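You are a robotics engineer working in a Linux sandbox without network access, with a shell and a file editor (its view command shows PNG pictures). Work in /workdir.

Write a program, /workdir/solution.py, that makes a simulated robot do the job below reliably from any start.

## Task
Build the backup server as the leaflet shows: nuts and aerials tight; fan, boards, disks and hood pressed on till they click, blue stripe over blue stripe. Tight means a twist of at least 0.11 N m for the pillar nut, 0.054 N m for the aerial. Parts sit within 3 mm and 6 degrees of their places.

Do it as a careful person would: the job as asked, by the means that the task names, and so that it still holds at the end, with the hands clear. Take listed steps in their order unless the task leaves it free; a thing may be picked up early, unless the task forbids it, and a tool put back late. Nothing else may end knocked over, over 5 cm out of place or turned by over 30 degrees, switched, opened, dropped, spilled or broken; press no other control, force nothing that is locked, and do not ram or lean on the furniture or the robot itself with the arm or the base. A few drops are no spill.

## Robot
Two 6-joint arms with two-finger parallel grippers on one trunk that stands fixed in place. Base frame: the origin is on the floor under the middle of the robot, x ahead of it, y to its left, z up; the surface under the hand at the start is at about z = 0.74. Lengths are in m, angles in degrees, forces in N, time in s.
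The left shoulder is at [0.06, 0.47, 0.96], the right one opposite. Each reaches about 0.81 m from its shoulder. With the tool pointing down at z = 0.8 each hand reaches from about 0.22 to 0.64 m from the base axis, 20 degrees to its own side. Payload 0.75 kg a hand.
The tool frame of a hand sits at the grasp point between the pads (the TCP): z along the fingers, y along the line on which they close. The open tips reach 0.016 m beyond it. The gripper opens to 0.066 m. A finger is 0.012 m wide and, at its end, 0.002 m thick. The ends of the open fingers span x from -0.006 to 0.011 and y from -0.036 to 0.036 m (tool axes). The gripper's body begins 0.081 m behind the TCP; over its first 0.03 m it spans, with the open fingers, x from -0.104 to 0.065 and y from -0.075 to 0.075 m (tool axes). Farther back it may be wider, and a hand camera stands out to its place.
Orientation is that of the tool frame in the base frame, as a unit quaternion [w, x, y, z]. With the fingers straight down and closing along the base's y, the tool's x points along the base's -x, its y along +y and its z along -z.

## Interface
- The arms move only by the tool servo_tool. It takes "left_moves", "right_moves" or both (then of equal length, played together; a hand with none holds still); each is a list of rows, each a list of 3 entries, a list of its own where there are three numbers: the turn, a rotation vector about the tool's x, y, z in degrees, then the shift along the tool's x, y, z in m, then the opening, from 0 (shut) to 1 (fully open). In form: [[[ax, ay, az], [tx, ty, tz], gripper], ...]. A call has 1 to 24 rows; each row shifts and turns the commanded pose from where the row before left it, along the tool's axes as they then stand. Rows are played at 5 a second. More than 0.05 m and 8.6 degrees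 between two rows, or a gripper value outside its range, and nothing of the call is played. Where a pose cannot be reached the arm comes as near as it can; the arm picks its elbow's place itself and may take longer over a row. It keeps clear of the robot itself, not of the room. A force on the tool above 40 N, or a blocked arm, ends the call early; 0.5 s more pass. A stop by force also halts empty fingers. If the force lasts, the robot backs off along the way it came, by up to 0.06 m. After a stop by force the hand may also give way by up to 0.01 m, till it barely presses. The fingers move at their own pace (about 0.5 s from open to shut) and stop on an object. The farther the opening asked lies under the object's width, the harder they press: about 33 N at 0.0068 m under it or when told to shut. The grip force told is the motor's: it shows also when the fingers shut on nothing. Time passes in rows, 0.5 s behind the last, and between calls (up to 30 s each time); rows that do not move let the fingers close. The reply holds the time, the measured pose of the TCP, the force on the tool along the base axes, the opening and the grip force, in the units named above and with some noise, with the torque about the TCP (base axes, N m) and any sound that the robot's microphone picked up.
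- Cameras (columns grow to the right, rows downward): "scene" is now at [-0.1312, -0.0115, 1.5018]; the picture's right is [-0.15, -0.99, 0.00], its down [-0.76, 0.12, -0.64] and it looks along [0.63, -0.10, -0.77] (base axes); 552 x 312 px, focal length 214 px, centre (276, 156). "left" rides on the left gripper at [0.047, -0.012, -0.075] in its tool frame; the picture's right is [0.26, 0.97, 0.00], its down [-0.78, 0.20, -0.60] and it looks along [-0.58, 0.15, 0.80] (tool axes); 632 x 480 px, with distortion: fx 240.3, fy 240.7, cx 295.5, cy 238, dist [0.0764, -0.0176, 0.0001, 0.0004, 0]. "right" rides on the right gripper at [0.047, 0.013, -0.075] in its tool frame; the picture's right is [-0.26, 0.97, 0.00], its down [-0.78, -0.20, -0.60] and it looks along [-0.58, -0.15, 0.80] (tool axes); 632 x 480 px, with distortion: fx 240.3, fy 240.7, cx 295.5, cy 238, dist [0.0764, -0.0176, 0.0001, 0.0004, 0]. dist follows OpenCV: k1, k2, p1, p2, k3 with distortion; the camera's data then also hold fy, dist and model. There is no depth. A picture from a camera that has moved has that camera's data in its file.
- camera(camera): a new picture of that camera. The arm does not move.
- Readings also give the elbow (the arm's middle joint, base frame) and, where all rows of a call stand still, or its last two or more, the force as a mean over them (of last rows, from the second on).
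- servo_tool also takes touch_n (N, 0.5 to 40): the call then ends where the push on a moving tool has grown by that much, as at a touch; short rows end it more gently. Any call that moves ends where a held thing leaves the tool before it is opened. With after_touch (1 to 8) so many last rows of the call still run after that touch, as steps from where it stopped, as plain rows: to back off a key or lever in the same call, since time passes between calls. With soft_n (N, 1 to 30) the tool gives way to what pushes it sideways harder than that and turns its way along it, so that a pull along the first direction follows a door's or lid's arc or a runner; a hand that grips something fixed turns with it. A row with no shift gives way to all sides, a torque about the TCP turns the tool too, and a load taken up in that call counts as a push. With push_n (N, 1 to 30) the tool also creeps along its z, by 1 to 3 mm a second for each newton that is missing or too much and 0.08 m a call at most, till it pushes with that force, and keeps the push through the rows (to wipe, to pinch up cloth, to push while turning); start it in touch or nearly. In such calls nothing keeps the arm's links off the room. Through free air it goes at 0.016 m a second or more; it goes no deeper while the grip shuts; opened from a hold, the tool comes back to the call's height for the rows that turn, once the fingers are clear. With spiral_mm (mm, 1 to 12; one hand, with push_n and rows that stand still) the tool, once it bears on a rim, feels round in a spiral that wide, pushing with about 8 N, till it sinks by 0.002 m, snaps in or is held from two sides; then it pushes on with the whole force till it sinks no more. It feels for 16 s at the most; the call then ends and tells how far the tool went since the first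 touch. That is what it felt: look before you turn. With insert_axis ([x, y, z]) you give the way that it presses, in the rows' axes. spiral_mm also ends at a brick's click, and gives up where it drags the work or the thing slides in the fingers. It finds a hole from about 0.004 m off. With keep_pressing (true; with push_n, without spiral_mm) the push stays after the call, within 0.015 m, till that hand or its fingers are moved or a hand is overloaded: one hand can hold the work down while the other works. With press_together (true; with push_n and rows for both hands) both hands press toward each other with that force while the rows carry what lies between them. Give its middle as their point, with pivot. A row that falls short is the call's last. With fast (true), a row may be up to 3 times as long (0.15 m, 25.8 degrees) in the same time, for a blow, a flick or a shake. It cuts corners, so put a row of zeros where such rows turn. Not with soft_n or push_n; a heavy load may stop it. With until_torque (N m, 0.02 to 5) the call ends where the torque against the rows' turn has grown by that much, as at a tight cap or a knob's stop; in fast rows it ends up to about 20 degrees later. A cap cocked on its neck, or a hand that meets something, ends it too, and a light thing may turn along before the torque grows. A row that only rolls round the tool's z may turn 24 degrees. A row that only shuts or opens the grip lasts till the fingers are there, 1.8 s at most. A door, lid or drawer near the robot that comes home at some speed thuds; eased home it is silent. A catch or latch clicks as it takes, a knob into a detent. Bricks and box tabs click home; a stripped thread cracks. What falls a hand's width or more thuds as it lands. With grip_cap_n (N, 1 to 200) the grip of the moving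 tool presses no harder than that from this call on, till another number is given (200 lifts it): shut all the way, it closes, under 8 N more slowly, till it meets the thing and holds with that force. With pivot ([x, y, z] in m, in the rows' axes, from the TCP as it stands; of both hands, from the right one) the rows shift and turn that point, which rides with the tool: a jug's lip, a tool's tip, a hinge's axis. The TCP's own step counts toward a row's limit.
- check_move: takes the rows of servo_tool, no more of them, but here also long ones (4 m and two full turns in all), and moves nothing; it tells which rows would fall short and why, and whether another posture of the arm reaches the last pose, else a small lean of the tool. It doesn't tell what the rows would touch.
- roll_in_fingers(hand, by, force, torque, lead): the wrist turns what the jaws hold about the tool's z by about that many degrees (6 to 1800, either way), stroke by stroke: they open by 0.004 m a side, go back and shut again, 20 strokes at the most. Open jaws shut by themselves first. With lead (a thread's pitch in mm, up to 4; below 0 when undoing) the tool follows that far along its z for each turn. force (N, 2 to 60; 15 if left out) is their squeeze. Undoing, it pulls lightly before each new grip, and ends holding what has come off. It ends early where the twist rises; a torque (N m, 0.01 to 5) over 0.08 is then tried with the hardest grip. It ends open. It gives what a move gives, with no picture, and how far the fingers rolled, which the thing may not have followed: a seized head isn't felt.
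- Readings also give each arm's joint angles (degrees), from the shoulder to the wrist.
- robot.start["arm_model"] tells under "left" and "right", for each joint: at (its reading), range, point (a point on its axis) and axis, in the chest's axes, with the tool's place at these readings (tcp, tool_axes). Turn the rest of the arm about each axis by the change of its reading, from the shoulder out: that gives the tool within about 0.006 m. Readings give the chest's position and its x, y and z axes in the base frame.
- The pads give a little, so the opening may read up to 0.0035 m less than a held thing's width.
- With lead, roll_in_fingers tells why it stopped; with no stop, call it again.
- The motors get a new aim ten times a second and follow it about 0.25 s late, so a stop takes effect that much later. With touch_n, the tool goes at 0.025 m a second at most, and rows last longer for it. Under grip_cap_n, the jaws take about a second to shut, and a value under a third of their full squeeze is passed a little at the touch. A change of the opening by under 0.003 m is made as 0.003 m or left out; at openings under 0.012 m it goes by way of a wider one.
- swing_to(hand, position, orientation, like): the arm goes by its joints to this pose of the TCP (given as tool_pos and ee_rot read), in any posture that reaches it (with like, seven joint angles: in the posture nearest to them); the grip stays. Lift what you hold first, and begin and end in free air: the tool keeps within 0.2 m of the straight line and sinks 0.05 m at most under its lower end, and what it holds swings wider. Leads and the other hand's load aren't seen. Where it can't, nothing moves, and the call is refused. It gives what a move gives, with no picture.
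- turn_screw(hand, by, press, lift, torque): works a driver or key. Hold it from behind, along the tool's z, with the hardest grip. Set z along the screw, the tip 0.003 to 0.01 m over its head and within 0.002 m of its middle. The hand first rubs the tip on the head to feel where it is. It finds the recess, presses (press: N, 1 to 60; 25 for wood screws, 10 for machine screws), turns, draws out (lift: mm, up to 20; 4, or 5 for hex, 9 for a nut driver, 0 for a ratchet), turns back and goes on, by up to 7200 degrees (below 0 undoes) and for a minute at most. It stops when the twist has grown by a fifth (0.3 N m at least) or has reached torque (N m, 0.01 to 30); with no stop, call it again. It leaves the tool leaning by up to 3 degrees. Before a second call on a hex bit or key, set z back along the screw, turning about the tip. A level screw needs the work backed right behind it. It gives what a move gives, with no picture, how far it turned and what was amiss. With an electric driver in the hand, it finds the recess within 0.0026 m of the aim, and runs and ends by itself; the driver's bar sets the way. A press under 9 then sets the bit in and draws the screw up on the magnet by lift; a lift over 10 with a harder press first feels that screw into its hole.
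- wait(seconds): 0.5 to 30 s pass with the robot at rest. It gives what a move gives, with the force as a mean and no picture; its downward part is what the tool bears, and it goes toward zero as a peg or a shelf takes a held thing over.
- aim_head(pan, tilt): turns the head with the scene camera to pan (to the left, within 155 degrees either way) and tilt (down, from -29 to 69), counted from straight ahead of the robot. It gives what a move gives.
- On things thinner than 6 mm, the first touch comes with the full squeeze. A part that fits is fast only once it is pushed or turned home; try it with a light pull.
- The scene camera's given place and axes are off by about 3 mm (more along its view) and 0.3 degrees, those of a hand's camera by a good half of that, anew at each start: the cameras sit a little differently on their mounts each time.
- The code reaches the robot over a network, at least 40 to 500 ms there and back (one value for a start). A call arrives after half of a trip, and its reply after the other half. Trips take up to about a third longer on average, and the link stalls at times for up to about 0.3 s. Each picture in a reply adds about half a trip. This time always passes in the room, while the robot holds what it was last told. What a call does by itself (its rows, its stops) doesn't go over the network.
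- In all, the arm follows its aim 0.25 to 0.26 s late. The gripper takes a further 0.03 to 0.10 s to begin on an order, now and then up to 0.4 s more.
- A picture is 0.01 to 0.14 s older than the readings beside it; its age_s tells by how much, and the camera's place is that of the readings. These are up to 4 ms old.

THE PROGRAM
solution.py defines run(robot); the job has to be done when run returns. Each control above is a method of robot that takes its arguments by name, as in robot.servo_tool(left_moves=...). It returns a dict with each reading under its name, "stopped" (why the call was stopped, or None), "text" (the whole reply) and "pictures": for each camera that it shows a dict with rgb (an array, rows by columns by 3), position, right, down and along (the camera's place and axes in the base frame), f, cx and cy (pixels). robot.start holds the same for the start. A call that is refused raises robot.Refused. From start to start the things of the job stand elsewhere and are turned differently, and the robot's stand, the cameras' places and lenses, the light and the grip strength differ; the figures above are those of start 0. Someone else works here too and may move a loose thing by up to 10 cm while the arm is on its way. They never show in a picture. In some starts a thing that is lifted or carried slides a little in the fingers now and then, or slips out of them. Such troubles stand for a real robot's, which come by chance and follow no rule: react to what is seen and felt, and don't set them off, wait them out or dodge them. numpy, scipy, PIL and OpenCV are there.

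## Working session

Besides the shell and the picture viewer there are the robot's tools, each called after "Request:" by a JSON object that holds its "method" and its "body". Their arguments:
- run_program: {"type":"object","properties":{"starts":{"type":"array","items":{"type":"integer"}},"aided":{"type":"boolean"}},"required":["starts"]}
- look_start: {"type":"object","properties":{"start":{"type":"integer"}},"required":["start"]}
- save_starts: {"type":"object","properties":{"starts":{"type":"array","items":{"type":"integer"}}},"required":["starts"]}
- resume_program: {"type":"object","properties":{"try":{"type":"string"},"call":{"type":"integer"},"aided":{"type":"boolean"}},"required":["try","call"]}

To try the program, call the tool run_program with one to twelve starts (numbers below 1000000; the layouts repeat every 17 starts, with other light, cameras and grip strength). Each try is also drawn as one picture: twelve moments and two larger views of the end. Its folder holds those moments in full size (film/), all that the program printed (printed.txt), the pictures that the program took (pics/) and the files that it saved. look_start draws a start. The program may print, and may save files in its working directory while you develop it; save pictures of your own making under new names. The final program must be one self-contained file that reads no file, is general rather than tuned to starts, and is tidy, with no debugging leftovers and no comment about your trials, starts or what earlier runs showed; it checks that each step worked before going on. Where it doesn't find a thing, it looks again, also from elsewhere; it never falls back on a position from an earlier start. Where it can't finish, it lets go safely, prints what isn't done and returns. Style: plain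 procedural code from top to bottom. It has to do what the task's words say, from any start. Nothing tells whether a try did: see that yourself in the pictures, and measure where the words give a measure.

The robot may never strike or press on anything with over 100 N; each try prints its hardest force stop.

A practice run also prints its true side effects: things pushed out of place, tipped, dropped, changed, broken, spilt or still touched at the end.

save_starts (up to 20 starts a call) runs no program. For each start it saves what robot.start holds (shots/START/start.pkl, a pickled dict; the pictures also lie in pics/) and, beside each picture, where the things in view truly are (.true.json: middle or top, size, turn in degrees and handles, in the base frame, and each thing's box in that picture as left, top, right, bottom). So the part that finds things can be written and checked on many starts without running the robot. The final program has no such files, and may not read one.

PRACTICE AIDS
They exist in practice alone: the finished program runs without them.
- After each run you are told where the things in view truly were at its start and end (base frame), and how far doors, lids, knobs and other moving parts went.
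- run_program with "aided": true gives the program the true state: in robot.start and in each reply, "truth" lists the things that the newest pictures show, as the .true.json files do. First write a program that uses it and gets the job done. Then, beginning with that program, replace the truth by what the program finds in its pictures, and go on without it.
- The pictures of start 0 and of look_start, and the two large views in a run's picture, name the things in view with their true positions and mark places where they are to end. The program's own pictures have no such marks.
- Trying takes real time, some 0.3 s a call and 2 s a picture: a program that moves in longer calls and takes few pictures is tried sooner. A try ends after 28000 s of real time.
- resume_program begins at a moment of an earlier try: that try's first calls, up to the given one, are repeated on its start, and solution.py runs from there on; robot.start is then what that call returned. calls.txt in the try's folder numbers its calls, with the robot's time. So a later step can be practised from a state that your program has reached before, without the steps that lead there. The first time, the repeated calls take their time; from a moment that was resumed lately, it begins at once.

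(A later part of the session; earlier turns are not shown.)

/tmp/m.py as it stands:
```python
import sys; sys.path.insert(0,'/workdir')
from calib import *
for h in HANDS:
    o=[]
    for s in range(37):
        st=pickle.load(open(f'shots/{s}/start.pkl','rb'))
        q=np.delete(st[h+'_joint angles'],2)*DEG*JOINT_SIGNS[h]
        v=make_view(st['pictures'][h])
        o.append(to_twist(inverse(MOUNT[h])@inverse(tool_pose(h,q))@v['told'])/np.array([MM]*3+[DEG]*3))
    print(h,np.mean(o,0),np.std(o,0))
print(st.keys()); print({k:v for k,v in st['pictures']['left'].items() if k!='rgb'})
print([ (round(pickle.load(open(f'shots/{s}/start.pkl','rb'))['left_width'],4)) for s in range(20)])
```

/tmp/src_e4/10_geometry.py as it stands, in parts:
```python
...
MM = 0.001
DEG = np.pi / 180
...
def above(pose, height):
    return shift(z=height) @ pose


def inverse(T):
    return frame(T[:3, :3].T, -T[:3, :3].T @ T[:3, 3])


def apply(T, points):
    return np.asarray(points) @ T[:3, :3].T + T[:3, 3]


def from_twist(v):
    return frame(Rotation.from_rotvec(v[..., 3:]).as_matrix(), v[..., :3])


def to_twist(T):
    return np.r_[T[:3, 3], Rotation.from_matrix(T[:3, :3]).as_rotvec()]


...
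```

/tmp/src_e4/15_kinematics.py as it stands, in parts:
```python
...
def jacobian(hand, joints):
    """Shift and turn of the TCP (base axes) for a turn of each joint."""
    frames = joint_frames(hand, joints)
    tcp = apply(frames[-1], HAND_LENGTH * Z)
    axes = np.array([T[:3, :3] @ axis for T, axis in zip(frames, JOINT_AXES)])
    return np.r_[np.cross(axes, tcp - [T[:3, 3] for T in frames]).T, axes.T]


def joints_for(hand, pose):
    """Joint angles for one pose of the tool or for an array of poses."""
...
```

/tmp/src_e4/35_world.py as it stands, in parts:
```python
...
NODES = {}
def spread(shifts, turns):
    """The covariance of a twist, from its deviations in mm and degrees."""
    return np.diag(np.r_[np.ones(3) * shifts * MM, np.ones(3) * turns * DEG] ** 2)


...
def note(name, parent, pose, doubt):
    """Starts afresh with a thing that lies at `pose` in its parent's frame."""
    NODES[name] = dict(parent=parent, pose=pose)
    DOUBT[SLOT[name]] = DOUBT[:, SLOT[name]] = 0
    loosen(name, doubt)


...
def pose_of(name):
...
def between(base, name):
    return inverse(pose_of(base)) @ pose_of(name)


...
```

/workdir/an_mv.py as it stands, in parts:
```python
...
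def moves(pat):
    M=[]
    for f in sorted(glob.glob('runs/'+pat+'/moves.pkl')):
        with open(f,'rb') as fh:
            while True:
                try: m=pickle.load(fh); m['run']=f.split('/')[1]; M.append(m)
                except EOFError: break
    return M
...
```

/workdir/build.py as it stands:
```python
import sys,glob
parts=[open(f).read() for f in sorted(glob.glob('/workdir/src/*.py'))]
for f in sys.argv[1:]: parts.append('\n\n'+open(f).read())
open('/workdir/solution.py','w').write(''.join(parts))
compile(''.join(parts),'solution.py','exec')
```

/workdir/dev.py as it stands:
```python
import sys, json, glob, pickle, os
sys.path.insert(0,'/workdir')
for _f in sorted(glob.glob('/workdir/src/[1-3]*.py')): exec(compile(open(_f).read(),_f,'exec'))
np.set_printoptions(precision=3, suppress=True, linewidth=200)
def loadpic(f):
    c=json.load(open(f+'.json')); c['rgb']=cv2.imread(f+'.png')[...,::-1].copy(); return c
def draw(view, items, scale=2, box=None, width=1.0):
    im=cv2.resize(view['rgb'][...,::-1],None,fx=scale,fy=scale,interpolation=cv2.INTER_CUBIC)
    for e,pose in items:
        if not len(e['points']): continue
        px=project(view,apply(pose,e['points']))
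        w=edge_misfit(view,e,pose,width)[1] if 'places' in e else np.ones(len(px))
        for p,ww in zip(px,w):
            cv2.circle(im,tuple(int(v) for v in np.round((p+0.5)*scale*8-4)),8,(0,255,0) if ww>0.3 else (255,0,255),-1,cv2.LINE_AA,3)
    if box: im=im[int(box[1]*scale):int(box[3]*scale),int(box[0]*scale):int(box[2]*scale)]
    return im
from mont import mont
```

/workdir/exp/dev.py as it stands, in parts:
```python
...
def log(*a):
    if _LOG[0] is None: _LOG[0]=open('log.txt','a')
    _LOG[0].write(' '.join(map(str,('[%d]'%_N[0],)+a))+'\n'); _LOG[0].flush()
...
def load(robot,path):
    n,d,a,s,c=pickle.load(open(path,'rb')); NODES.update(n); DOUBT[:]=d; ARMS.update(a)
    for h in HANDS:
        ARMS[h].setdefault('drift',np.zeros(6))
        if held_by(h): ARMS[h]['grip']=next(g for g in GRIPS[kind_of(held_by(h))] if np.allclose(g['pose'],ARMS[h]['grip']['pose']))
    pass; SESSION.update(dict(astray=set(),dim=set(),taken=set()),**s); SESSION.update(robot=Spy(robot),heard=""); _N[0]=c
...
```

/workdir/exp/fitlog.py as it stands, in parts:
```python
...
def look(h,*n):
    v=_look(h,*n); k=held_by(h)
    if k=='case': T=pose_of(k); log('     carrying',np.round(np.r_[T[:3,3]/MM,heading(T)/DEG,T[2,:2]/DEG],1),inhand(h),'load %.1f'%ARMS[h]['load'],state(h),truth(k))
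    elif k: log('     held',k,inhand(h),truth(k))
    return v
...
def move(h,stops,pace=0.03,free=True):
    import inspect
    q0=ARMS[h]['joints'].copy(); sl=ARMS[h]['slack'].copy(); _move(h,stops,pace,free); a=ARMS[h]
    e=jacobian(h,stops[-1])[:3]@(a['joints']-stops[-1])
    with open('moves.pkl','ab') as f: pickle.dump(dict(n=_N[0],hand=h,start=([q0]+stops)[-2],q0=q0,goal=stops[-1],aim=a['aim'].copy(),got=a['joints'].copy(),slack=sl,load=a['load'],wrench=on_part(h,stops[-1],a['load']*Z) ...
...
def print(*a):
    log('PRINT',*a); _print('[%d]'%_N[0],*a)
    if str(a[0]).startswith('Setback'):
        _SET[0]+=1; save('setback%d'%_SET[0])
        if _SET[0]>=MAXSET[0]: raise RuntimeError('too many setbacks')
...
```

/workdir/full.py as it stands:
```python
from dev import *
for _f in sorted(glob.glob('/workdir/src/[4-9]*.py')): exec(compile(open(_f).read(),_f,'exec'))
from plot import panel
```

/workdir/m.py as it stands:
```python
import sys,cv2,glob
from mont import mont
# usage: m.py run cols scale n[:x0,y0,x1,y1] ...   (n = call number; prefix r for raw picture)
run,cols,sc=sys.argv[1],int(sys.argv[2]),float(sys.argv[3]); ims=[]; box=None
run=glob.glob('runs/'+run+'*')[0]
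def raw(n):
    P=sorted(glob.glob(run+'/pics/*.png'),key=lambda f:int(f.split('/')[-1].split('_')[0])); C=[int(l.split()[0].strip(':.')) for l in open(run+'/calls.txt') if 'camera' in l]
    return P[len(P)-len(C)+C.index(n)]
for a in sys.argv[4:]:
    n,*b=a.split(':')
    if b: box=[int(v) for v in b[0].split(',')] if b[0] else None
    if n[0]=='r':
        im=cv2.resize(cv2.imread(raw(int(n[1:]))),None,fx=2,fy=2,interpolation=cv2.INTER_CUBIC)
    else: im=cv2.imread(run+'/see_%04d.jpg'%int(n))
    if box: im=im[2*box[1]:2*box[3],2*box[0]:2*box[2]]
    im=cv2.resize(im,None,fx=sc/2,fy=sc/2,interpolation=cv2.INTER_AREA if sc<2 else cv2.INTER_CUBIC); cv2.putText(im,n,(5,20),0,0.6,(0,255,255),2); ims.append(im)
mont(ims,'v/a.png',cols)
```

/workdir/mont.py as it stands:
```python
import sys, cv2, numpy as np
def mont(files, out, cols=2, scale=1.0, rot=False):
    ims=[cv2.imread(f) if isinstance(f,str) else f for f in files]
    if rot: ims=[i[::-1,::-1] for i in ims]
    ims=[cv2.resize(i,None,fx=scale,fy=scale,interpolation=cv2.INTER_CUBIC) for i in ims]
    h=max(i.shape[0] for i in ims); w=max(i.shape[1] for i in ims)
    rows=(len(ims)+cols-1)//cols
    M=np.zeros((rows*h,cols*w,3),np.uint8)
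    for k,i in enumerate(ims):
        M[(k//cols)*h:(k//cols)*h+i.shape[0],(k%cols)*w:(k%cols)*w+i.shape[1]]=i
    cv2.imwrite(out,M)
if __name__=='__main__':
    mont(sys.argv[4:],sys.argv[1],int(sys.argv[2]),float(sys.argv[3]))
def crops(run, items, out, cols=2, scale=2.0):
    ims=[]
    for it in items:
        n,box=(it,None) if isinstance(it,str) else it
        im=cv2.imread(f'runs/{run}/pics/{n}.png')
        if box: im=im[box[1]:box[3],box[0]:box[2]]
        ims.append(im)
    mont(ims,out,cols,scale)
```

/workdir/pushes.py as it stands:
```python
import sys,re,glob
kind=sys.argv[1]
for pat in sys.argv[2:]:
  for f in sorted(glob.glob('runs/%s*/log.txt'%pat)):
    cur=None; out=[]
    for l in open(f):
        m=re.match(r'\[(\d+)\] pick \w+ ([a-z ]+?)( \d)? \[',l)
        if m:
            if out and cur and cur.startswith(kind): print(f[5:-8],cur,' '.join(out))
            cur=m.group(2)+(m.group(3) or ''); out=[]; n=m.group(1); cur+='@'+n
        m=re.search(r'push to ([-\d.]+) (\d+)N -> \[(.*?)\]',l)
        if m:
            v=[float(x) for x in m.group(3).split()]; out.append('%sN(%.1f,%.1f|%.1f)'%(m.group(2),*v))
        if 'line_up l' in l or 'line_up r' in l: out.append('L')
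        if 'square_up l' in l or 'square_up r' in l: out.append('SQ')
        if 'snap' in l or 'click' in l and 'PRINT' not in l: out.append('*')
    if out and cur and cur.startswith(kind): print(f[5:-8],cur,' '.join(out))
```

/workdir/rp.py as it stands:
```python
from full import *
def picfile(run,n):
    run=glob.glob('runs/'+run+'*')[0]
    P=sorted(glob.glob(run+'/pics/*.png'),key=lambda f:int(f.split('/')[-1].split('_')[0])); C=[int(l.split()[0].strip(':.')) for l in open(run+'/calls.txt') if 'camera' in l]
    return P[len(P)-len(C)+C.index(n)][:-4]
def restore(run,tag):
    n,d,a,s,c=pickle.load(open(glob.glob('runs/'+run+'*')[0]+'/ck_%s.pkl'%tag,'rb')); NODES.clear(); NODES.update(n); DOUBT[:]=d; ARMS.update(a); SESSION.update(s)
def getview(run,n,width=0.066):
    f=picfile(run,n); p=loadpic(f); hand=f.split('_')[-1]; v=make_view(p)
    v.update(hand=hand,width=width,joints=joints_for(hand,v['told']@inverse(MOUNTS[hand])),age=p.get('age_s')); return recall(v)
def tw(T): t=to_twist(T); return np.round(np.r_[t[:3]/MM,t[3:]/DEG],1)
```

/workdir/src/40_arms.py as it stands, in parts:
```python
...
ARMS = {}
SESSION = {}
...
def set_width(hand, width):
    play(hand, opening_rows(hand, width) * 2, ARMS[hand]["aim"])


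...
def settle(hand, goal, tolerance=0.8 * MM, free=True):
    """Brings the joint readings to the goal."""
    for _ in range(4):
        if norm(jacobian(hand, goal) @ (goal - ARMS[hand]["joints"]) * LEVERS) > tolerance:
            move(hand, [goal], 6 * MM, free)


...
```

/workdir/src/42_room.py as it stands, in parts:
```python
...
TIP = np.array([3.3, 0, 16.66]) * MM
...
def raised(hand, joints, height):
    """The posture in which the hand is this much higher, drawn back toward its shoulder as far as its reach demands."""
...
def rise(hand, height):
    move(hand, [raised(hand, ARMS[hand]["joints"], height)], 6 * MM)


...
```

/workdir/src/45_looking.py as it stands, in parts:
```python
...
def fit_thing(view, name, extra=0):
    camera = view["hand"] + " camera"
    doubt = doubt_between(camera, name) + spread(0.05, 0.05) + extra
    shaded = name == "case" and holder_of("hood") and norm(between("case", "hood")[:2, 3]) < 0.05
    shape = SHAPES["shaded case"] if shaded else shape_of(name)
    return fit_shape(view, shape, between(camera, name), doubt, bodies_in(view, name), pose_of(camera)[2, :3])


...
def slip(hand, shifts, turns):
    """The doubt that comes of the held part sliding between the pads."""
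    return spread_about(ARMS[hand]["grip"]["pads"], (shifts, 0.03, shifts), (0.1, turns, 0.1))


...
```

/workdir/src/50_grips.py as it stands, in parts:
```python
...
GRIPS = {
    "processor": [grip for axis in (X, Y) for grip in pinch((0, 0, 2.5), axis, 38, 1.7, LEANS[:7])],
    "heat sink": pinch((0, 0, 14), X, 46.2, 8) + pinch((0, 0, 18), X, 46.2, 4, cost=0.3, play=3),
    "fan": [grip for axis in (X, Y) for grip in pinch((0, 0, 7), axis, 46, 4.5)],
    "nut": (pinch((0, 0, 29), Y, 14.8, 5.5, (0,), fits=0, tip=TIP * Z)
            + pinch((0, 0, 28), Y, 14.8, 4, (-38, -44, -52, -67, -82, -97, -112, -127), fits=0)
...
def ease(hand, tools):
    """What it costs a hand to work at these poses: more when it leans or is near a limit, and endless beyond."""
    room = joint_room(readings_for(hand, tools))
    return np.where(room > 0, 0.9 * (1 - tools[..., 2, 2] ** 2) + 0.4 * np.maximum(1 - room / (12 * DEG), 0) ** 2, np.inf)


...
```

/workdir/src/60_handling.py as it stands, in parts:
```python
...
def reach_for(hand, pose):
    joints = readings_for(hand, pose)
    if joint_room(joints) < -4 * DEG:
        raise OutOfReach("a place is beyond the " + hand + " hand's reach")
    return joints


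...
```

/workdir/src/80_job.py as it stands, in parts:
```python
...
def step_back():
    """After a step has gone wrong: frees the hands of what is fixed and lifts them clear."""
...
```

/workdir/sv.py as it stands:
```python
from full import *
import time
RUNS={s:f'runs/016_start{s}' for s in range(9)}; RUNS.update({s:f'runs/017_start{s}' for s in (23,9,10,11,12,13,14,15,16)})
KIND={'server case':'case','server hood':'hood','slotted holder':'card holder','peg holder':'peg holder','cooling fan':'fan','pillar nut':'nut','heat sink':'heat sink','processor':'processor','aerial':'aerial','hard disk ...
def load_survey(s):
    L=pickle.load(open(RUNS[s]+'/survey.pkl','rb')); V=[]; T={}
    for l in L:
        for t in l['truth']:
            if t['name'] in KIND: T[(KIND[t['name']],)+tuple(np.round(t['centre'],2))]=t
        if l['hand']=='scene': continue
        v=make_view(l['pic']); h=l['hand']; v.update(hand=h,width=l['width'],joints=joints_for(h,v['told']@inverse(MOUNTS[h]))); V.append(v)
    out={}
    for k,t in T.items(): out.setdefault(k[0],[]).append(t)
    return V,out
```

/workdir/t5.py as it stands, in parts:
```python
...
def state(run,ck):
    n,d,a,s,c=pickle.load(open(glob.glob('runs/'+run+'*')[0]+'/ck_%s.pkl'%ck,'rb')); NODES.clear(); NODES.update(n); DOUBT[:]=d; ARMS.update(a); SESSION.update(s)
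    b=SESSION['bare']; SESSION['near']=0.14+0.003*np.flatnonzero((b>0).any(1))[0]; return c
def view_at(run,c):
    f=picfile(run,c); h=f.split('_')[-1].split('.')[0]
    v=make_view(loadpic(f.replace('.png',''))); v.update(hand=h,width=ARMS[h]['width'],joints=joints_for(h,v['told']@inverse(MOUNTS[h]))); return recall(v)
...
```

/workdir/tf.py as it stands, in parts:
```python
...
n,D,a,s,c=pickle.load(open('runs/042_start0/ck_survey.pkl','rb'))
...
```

```bash
cd /workdir && grep camera runs/048_start55/calls.txt | awk '$1>510 && $1<560 {printf "%s ",$1}'; python3 m.py 048_start55 2 1.2 r513 r518 r535 r537
```

```text
513 516 518 535 537 551 555 557 
```

View /workdir/v/a.png

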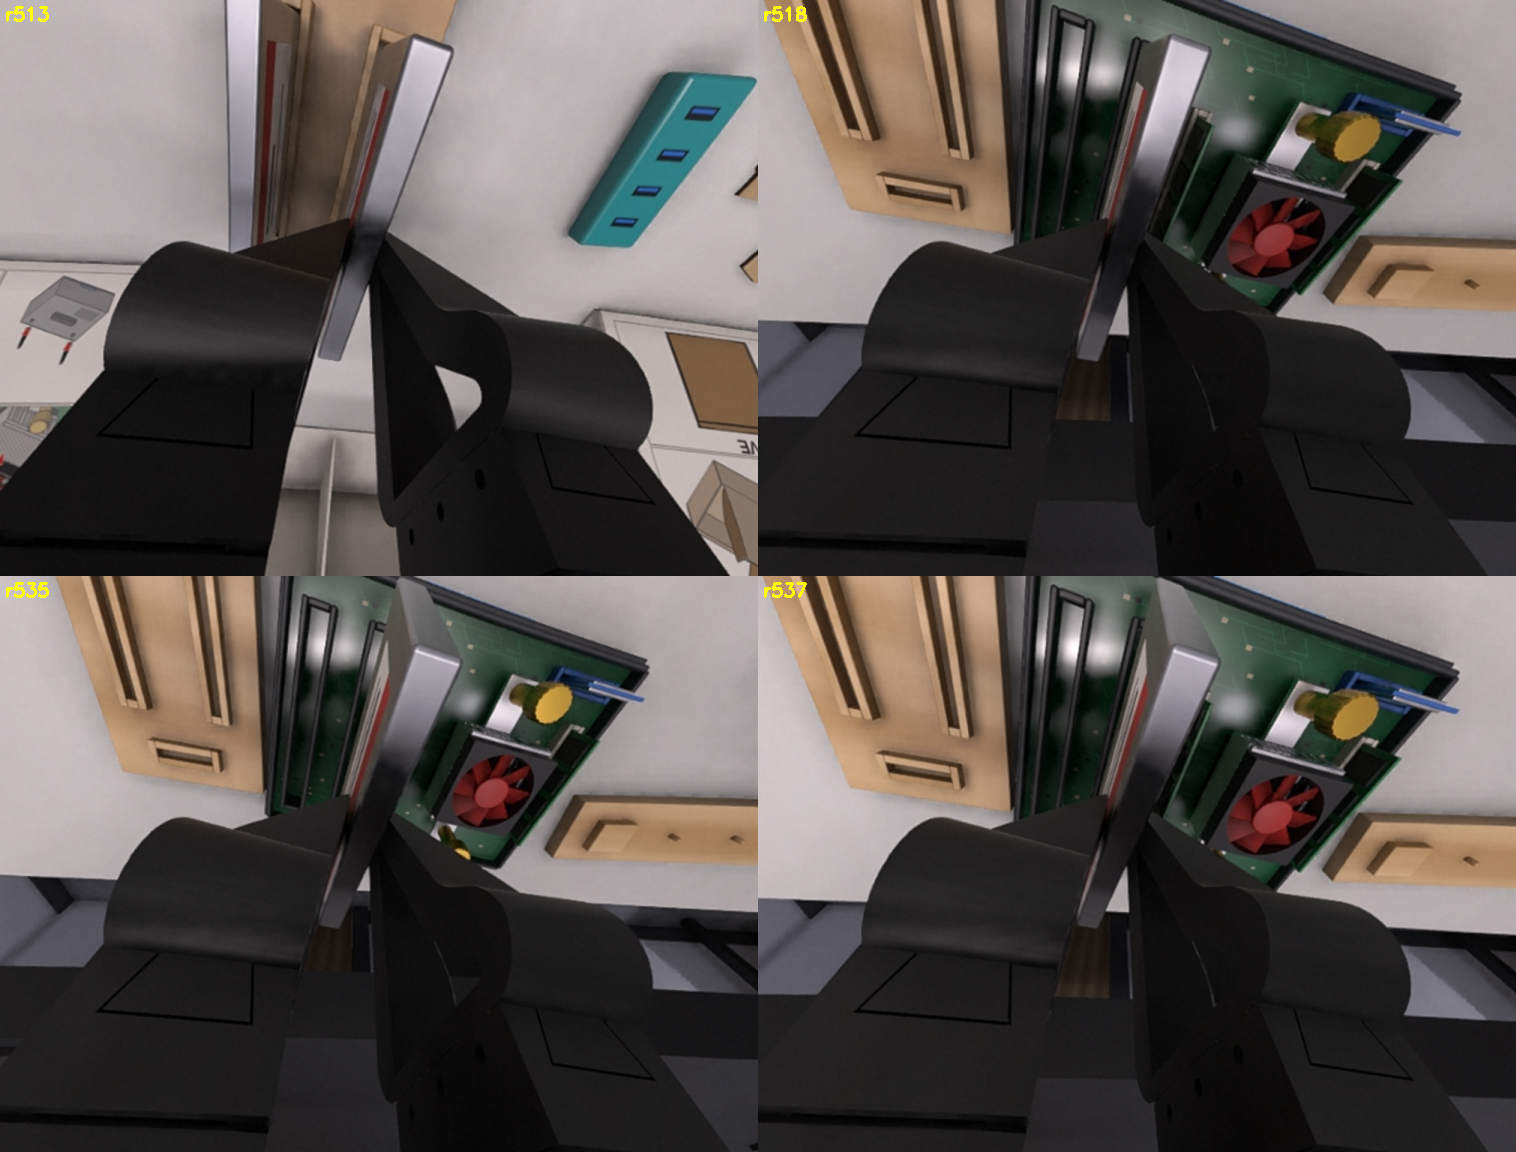

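```bash
cd /workdir && cat > t7.py <<'E'
from t5 import *
import re,sys
kind=sys.argv[1]
for run in sorted(glob.glob('runs/04[78]_*')):
    L=open(run+'/log.txt').read().split('\n'); r=run.split('/')[1]; out=[]
    cks=[(int(l.split()[-1]),'_'.join(l.split()[2:-2])) for l in L if 'CHECKPOINT' in l]
    for l in L:
        m=re.match(r'\[(\d+)\] pick (\w+) (%s( \d)?) \[.*lean (-?\d+)'%kind,l)
        if m: hand,name,lean=m.group(2),m.group(3),int(m.group(5)); out.append('|P%d'%lean); cnt=0
        m=re.match(r'\[(\d+)\]\s+held %s'%kind,l)
        if m:
            c=int(m.group(1)); cnt+=1
            if cnt>int(sys.argv[2]): continue
            state(r,[k for n,k in cks if n<=c][-1]); g=[g for g in GRIPS[kind] if g['lean']==lean]
            ARMS[hand]['width']=g[0]['width']-1.2*MM; v=view_at(r,c)
            g=g[0] if lean==0 else min(g,key=lambda g:joints_for(hand,pose_of(name if name in NODES else 'case')@g['pose'])[5]**2*0+abs((pose_of(hand)@inverse(g['pose']))[2,2]-1))
            note(name,hand,inverse(g['pose']),spread(0.3,0.3)); ARMS[hand]['grip']=g
            f=fit_thing(v,name,slip(hand,3,7))
            if f is None: out.append('None'); continue
            T=inverse(g['pads'])@from_twist(f['twist'])@g['pads']; t=to_twist(T)
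            out.append('%d:%.2f(%.1f %.1f %.1f)'%(c,f['share'],t[0]/MM,t[2]/MM,t[4]/DEG))
    if out: print(r,' '.join(out))
E
python3 t7.py disk 5 | cut -c1-420
```

```text
047_start51 |P0 593:0.33(-1.1 0.5 -1.2) 596:0.54(-2.0 7.6 -5.7) 598:0.40(-1.4 -4.3 3.0) |P0 624:0.49(-1.1 6.6 -1.3) 627:0.57(-1.4 9.4 -5.9) 629:0.56(0.2 9.7 -4.9)
047_start53 |P0 537:0.34(1.1 8.1 -0.5) 540:0.49(1.3 2.3 -2.3) 542:0.59(-0.4 -0.9 1.5) |P0 |P0 |P0 |P0 |P0 |P0 |P0
047_start54 |P0 596:0.43(-1.2 1.3 -0.6) 599:0.51(0.0 4.6 -2.2) 601:0.51(-1.2 2.7 -3.1) |P0 627:0.44(0.5 4.8 -3.8) 630:0.51(-5.5 -2.1 0.4) 632:0.57(0.8 6.9 -1.0)
047_start55 |P0 520:0.39(-0.2 2.7 0.5) 523:0.51(-1.1 -0.4 -7.3) 525:0.50(-0.3 1.5 1.0) |P0 |P0 |P0 |P0 |P0 |P0 |P0
048_start53 |P0 516:0.33(-1.4 1.2 0.1) 519:0.53(-1.4 3.2 -1.9) 521:0.58(-1.4 0.4 1.2) |P8 556:0.48(-1.0 2.5 -1.3) 559:0.51(-1.4 4.0 -4.0) 561:0.45(-0.9 4.8 -1.7)
048_start55 |P0 513:0.37(2.8 11.1 4.8) 516:0.47(3.4 1.5 -8.2) 518:0.45(1.3 -0.8 2.2) 535:0.53(-2.8 -4.8 3.8) 537:0.45(0.2 3.6 13.6) |P0 |P0 |P0 |P0 |P0
048_start58 |P0 542:0.48(-0.8 2.4 -4.5) 545:0.49(0.1 15.2 -7.1) 547:0.55(-1.1 14.0 -7.9) |P8 569:0.28(-1.5 0.0 -3.5) 571:0.59(-1.4 2.0 -1.4) 573:0.51(-2.1 3.1 -4.9)
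048_start59 |P0 509:0.36(-1.7 7.0 -4.4) 512:0.52(-1.5 -3.5 1.9) 514:0.53(-1.2 0.2 2.3) |P0 539:0.45(-0.8 4.2 -3.1) 542:0.64(-0.7 7.4 0.5) 544:0.54(-0.8 6.3 0.3)
048_start60 |P0 515:0.42(0.3 1.2 -0.3) 517:0.40(-0.1 0.3 -4.4) 519:0.48(0.0 1.8 -4.3) 543:0.37(0.0 2.4 -4.9) 545:0.39(0.8 0.9 -0.8) |P0 593:0.50(-0.6 5.8 -1.0) 595:0.63(-0.5 6.1 -0.3) 597:0.59(-0.8 1.7 -0.4)
```

```bash
cd /workdir && grep CHECKP runs/048_start58/log.txt | head -3; cat > exp/e_res.py <<'E'
def run(robot):
    load(robot,'/workdir/runs/048_start58/ck_setback1.pkl')
    hand,name='left','processor'; SESSION['astray'].clear()
    step_back()
    g=[g for g in GRIPS[name] if g['lean']==0]
    g=min(g,key=lambda g:ease(hand,pose_of(name)@g['pose']))
    for up in (4,3,2,1.5,1,0):
        set_width(hand,0.05)
        move(hand,[raised(hand,reach_for(hand,pose_of(name)@g['pose']),0.02)],6*MM); look(hand,name)
        goal=reach_for(hand,above(pose_of(name)@g['pose'],up*MM)); move(hand,[goal],6*MM); settle(hand,goal,0.5*MM)
        z0=apply(between(name,hand),TIP)[2]/MM
        set_width(hand,0); z=apply(between(name,hand),TIP)[2]/MM
        print('up',up,'tip z %.1f %.1f'%(z0,z),state(hand))
    set_width(hand,0.05); rise(hand,0.03)
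E
python3 build.py exp/dev.py exp/fitlog.py exp/e_res.py; grep -A3 '"processor"' shots/0/pics/*scene*.true.json | head; python3 -c "
import json,glob
for t in json.load(open(glob.glob('/workdir/shots/0/pics/*scene*.true.json')[0])):
    print({k:t[k] for k in t if k in('name','size','centre')}) if isinstance(t,dict) else 0" 2>&1 | head -24
```

```text
[19] CHECKPOINT survey call 19
[88] CHECKPOINT setback1 call 88
[130] CHECKPOINT done processor call 130
{"time_s": 0.0, "things": [{"name": "server case", "centre": [0.513, -0.009, 0.757], "size": [0.197, 0.147, 0.033], "yaw": -96.0, "tilt": 0, "foot_top_z": [0.74, 0.773], "box": [231, 140, 276, 168]}, {"name": "processor", "centre": [0.313, -0.097, 0.764], "size": [0.038, 0.038, 0.005], "yaw": -91.0, "tilt": 0, "foot_top_z": [0.762, 0.767], "box": [275, 182, 285, 191]}, {"name": "heat sink", "centre": [0.309, 0.056, 0.753], "size": [0.046, 0.104, 0.026], "yaw": -94.0, "tilt": 0, "foot_top_z": [0.74, 0.766], "box": [236, 184, 248, 207]}, {"name": "pillar nut", "centre": [0.382, -0.076, 0.747], "size": [0.016, 0.016, 0.034], "yaw": 24.0, "tilt": 82, "foot_top_z": [0.734, 0.76]}, {"name": "pillar nut", "centre": [0.234, -0.302, 0.747], "size": [0.016, 0.016, 0.034], "yaw": -164.0, "tilt": 82, "foot_top_z": [0.734, 0.76]}, {"name": "cooling fan", "centre": [0.331, -0.012, 0.746], "size": [0.046, 0.046, 0.012], "yaw": -92.0, "tilt": 0, "foot_top_z": [0.74, 0.752], "box": [253, 182, 265, 194]}, {"name": "memory module", "centre": [0.359, 0.196, 0.769], "size": [0.004, 0.07, 0.03], "yaw": -85.0, "tilt": 0, "foot_top_z": [0.754, 0.784], "box": [204, 176, 207, 194]}, {"name": "memory module", "centre": [0.363, 0.153, 0.769], "size": [0.004, 0.07, 0.03], "yaw": -85.0, "tilt": 0, "foot_top_z": [0.754, 0.784]}, {"name": "wireless card",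 "centre": [0.298, 0.17, 0.77], "size": [0.03, 0.004, 0.032], "yaw": -85.0, "tilt": 0, "foot_top_z": [0.754, 0.786], "box": [207, 195, 217, 200]}, {"name": "hard disk", "centre": [0.476, 0.206, 0.789], "size": [0.01, 0.1, 0.07], "yaw": -85.0, "tilt": 0, "foot_top_z": [0.754, 0.824], "box": [201, 146, 207, 173]}, {"name": "hard disk", "centre": [0.479, 0.162, 0.789], "size": [0.01, 0.1, 0.07], "yaw": -85.0, "tilt": 0, "foot_top_z": [0.754, 0.824], "box": [211, 144, 217, 171]}, {"name": "server hood", "centre": [0.461, -0.218, 0.792], "size": [0.197, 0.147, 0.104], "yaw": -2.0, "tilt": 0, "foot_top_z": [0.74, 0.844], "box": [282, 129, 325, 178]}, {"name": "aerial", "centre": [0.312, -0.234, 0.796], "size": [0.014, 0.014, 0.085], "yaw": -91.0, "tilt": 0, "foot_top_z": [0.754, 0.839], "box": [311, 171, 317, 185]}, {"name": "aerial", "centre": [0.311, -0.279, 0.796], "size": [0.014, 0.014, 0.085], "yaw": -91.0, "tilt": 0, "foot_top_z": [0.754, 0.839], "box": [322, 170, 329, 184]}, {"name": "slotted holder", "centre": [0.41, 0.178, 0.754], "size": [0.09, 0.265, 0.028], "yaw": -85.0, "tilt": 0, "foot_top_z": [0.74, 0.768], "box": [200, 152, 226, 209]}, {"name": "peg holder", "centre": [0.312, -0.184, 0.751], "size": [0.23, 0.05, 0.022], "yaw": -91.0, "tilt": 0, "foot_top_z": [0.74, 0.762], "box": [272, 177, 330, 196]}]}
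```

Request:
{"method": "resume_program", "body": {"try": "048_start58", "call": 88, "aided": true}}

```text
start 58: the program ran to its end; ended at 279 s after 56 calls; force stops 0; side effects: none; picture: runs/049_start58/film.png
truly, at the start (base frame, m): server case middle [0.562, 0.002, 0.757], turned -85.0 degrees; processor middle [0.317, -0.055, 0.764], turned -82.0 degrees; heat sink middle [0.334, 0.054, 0.753], turned 38.0 degrees; pillar nut middle [0.342, -0.137, 0.761], turned -24.0 degrees; pillar nut middle [0.391, -0.328, 0.747], turned -117.0 degrees; cooling fan middle [0.318, 0.191, 0.746], turned -98.0 degrees; memory module middle [0.461, 0.222, 0.769], turned -87.0 degrees; memory module middle [0.463, 0.178, 0.769], turned -87.0 degrees; wireless card middle [0.399, 0.196, 0.77], turned -87.0 degrees; hard disk middle [0.578, 0.228, 0.789], turned -87.0 degrees; hard disk middle [0.58, 0.184, 0.789], turned -87.0 degrees; server hood middle [0.543, -0.24, 0.792], turned 6.0 degrees; aerial middle [0.335, -0.19, 0.796], turned -82.0 degrees; aerial middle [0.341, -0.235, 0.796], turned -82.0 degrees; peg holder middle [0.329, -0.141, 0.751], turned -82.0 degrees; slotted holder middle [0.512, 0.202, 0.754], turned -87.0 degrees
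truly, at the end (base frame, m): server case middle [0.371, 0.069, 0.757], turned -1.0 degrees; processor middle [0.308, -0.019, 0.755], turned -91.0 degrees; pillar nut middle [0.342, -0.138, 0.761], turned -67.0 degrees; pillar nut middle [0.391, -0.328, 0.747], turned -117.0 degrees; cooling fan middle [0.318, 0.191, 0.746], turned -98.0 degrees; hard disk middle [0.578, 0.228, 0.789], turned -87.0 degrees; hard disk middle [0.58, 0.184, 0.789], turned -87.0 degrees; server hood middle [0.543, -0.24, 0.792], turned 6.0 degrees; aerial middle [0.335, -0.19, 0.796], turned -82.0 degrees; aerial middle [0.341, -0.234, 0.796], turned -82.0 degrees; peg holder middle [0.328, -0.14, 0.751], turned -82.0 degrees; slotted holder middle [0.512, 0.202, 0.754], turned -87.0 degrees
truly, parts that move: brown pizza box left front ear turns from 90 (shut) to 0 (open) degrees: -0 at the start, -0 to -0 on the way, -0 at the end
[101] up 4 tip z 10.3 10.4 F [ 0.6 -2.1  0.1] T [0.05 0.02 0.05] w 0.0 sq 26
[110] up 3 tip z 3.4 5.9 F [ 2.1 -5.   2.5] T [0.08 0.05 0.05] w 0.0 sq 25
[115] up 2 tip z 2.7 2.9 F [ 0.7 -0.3  7. ] T [ 0.16 -0.05  0.01] w 34.7 sq 33
[124] up 1.5 tip z 1.9 2.5 F [ 1.6 -4.7 -1.6] T [-0.08  0.03 -0.01] w 0.0 sq 23
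[133] up 1 tip z 2.1 1.5 F [ 1.6 -3.6  0.8] T [ 0.03  0.06 -0.01] w 0.0 sq 25
[142] up 0 tip z -0.5 -0.4 F [-0.5  1.6  0.2] T [-0.09  0.03 -0.06] w 23.2 sq 33
```

```bash
cd /workdir && cat > an_mv6.py <<'E'
from full import *
import sys,pickle,glob
np.set_printoptions(precision=2,suppress=True,linewidth=200)
def loadm(run):
    out=[]
    with open(run+'/moves.pkl','rb') as f:
        while True:
            try: out.append(pickle.load(f))
            except EOFError: return out
if __name__=='__main__':
  for m in loadm(glob.glob('runs/'+sys.argv[1]+'*')[0]):
    if int(sys.argv[2])<=m['n']<=int(sys.argv[3]):
        J=jacobian(m['hand'],m['goal'])[:3]
        print(m['n'],m['by'][:6],'want',np.round(J@(m['goal']-m['q0'])/MM,1),'err',np.round(J@(m['got']-m['goal'])/MM,1),'dq',((m['goal']-m['q0'])/DEG)[:3],'eq',((m['got']-m['goal'])/DEG)[[0,1,2,4]],'lead',((m['aim']-m['goal'])/DEG)[:3])
E
python3 an_mv6.py 049 90 116
```

```text
94 run want [ -5.5   7.5 -24.3] err [ 1.9 -0.2 -1.7] dq [ -1.     8.21 -11.61] eq [ 0.07  0.86 -1.37  0.84] lead [-0.3  -0.61 -0.84]
96 run want [ -1.8   0.5 -14.3] err [ 0.8 -1.3  1.1] dq [-0.05  0.62  1.6 ] eq [-0.07  0.18 -0.58  0.2 ] lead [-0.33 -0.86 -0.03]
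97 settle want [-0.8  1.3 -1.1] err [ 1.3 -0.4  0.9] dq [ 0.07 -0.18  0.58] eq [ 0.09  0.21 -0.59  0.37] lead [ 0.29 -2.54  0.2 ]
98 settle want [-1.3  0.4 -0.9] err [ 0.1  0.2 -1.4] dq [-0.09 -0.21  0.59] eq [-0.03  0.16 -0.04 -0.06] lead [-0.32 -2.6   0.4 ]
99 settle want [-0.1 -0.2  1.4] err [ 2.2  1.  -0.5] dq [ 0.03 -0.16  0.04] eq [ 0.32  0.01  0.09 -0.15] lead [ 0.26 -2.63  0.35]
100 settle want [-2.2 -1.   0.5] err [ 1.1 -2.5  5.4] dq [-0.32 -0.01 -0.09] eq [-0.09 -0.05 -0.97  0.61] lead [-0.42 -1.76 -0.41]
103 run want [-1.7  3.6 12.3] err [-0.  -0.5 -1.4] dq [ 0.09 -1.27  0.12] eq [-0.03  0.01  0.26 -0.47] lead [ 0.18 -2.54  0.36]
105 run want [ -0.    0.3 -15.8] err [ 0.1 -0.2 -4. ] dq [-0.    1.55  0.02] eq [ 0.01  1.05 -1.31  0.81] lead [-0.06 -0.84 -0.15]
106 settle want [-0.1  0.2  4. ] err [ 1.2 -2.3  1.7] dq [-0.01 -1.05  1.31] eq [ 0.01  0.03 -0.39 -0.22] lead [-0.06 -2.69  0.1 ]
107 settle want [-1.2  2.3 -1.7] err [0.  0.1 1.5] dq [-0.01 -0.03  0.39] eq [ 0.01 -0.   -0.28  0.41] lead [-0.05 -2.66  0.24]
108 settle want [-0.  -0.1 -1.5] err [ 0.5 -0.6  1.8] dq [-0.01  0.    0.28] eq [ 0.02  0.02 -0.38  0.3 ] lead [-0.05 -1.8   0.32]
109 settle want [-0.5  0.6 -1.8] err [ 0.1 -0.4 -0.5] dq [-0.02 -0.02  0.38] eq [-0.   -0.01  0.12 -0.28] lead [-0.32 -1.77  0.44]
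112 run want [-1.5  2.2 15.5] err [ 0.8 -0.7 -1.3] dq [-0.01 -0.88 -1.3 ] eq [ 0.02  0.23 -0.21 -0.21] lead [-0.04 -2.53 -0.37]
114 run want [ -0.7   0.9 -17. ] err [-0.4  0.1 -0. ] dq [0.01 1.34 0.68] eq [ 0.    0.17 -0.33  0.39] lead [-0.04 -0.95  0.28]
```

```bash
cd /workdir && for k in wireless memory fan hood; do echo $k; python3 pushes.py $k 048 047 | grep -o " 9N([^)]*)\( \*\)\?\|[0-9]*N([^)]*) *$" | sed 's/([^|]*|/(/' | tr '\n' ' '; echo; done; python3 pushes.py hood 048 047 | cut -c1-250
```

```text
wireless
 9N(-1.2) 3N(-1.1)  9N(-1.4)  9N(-1.2)  9N(-0.3)  9N(-1.0)  9N(-1.4)  9N(-1.1)  9N(-1.2) 
memory
 9N(2.3) * 14N(-1.6)  9N(2.3) * 14N(-1.5)  9N(1.4) * 14N(-1.9)  9N(2.4) * 14N(-0.9)  9N(1.8) * 14N(-2.0)  9N(2.4) * 14N(-0.8)  9N(1.1) * 14N(-1.7)  9N(-0.4)  9N(1.7) * 14N(-2.0)  9N(-1.0)  9N(1.6) 19N(-2.0)  9N(1.4) * 14N(-1.8)  9N(1.8) * 14N(-1.7)  9N(1.0)  9N(2.3) * 14N(-1.8)  9N(2.0) * 14N(-1.5)  9N(2.8) * 14N(-0.5)  9N(2.1) * 14N(-1.2) 
fan
 9N(1.2) 19N(0.2)  9N(0.7) * 14N(-0.4)  9N(0.8) 19N(-0.5)  9N(0.3) 24N(-0.4)  9N(0.9) 19N(-0.3)  9N(0.8) 24N(-0.8)  9N(1.0) 19N(-0.0)  9N(0.8) 19N(-0.4)  9N(0.7) 24N(-0.3) 
hood
 9N(2.8) 19N(1.8)  9N(2.4) 24N(1.4)  9N(2.4) 29N(0.7)  9N(1.7) 24N(0.6)  9N(2.5) 29N(1.3) 
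048_start53 hood@576 L 0N(0.1,-0.1|10.5) 3N(-0.5,0.3|3.0) 9N(0.5,1.3|2.8) 14N(0.0,0.9|2.7) * 19N(-0.2,1.3|1.8)
048_start58 hood@588 L 0N(-0.4,0.2|8.7) 3N(0.5,1.1|2.5) 9N(0.9,1.2|2.4) 14N(0.2,1.5|2.4) 19N(0.2,1.5|2.3) * 24N(-0.3,1.4|1.4)
048_start59 hood@557 L 0N(-0.9,-0.3|7.7) 3N(-0.3,0.4|2.6) 9N(-0.2,0.4|2.4) 14N(-2.0,-0.0|2.9) 19N(-0.9,0.2|2.0) 24N(-2.6,0.4|2.4) * 29N(-1.1,0.6|0.7)
048_start60 hood@611 L 0N(0.6,0.2|7.0) 3N(-0.7,-0.2|1.9) 9N(-0.9,-0.2|1.7) 14N(-0.6,-0.1|1.7) 19N(0.9,-0.1|1.5) * 24N(-0.1,-0.1|0.6)
047_start51 hood@641 L L L L L L L L
047_start54 hood@645 L L L L L 0N(0.2,0.9|11.8) 0N(0.9,1.1|9.8) 3N(1.4,2.0|3.2) 9N(1.3,1.2|2.5) 14N(1.2,0.9|2.5) 19N(-1.1,2.1|2.7) 24N(0.8,1.0|2.1) * 29N(0.5,0.7|1.3)
```

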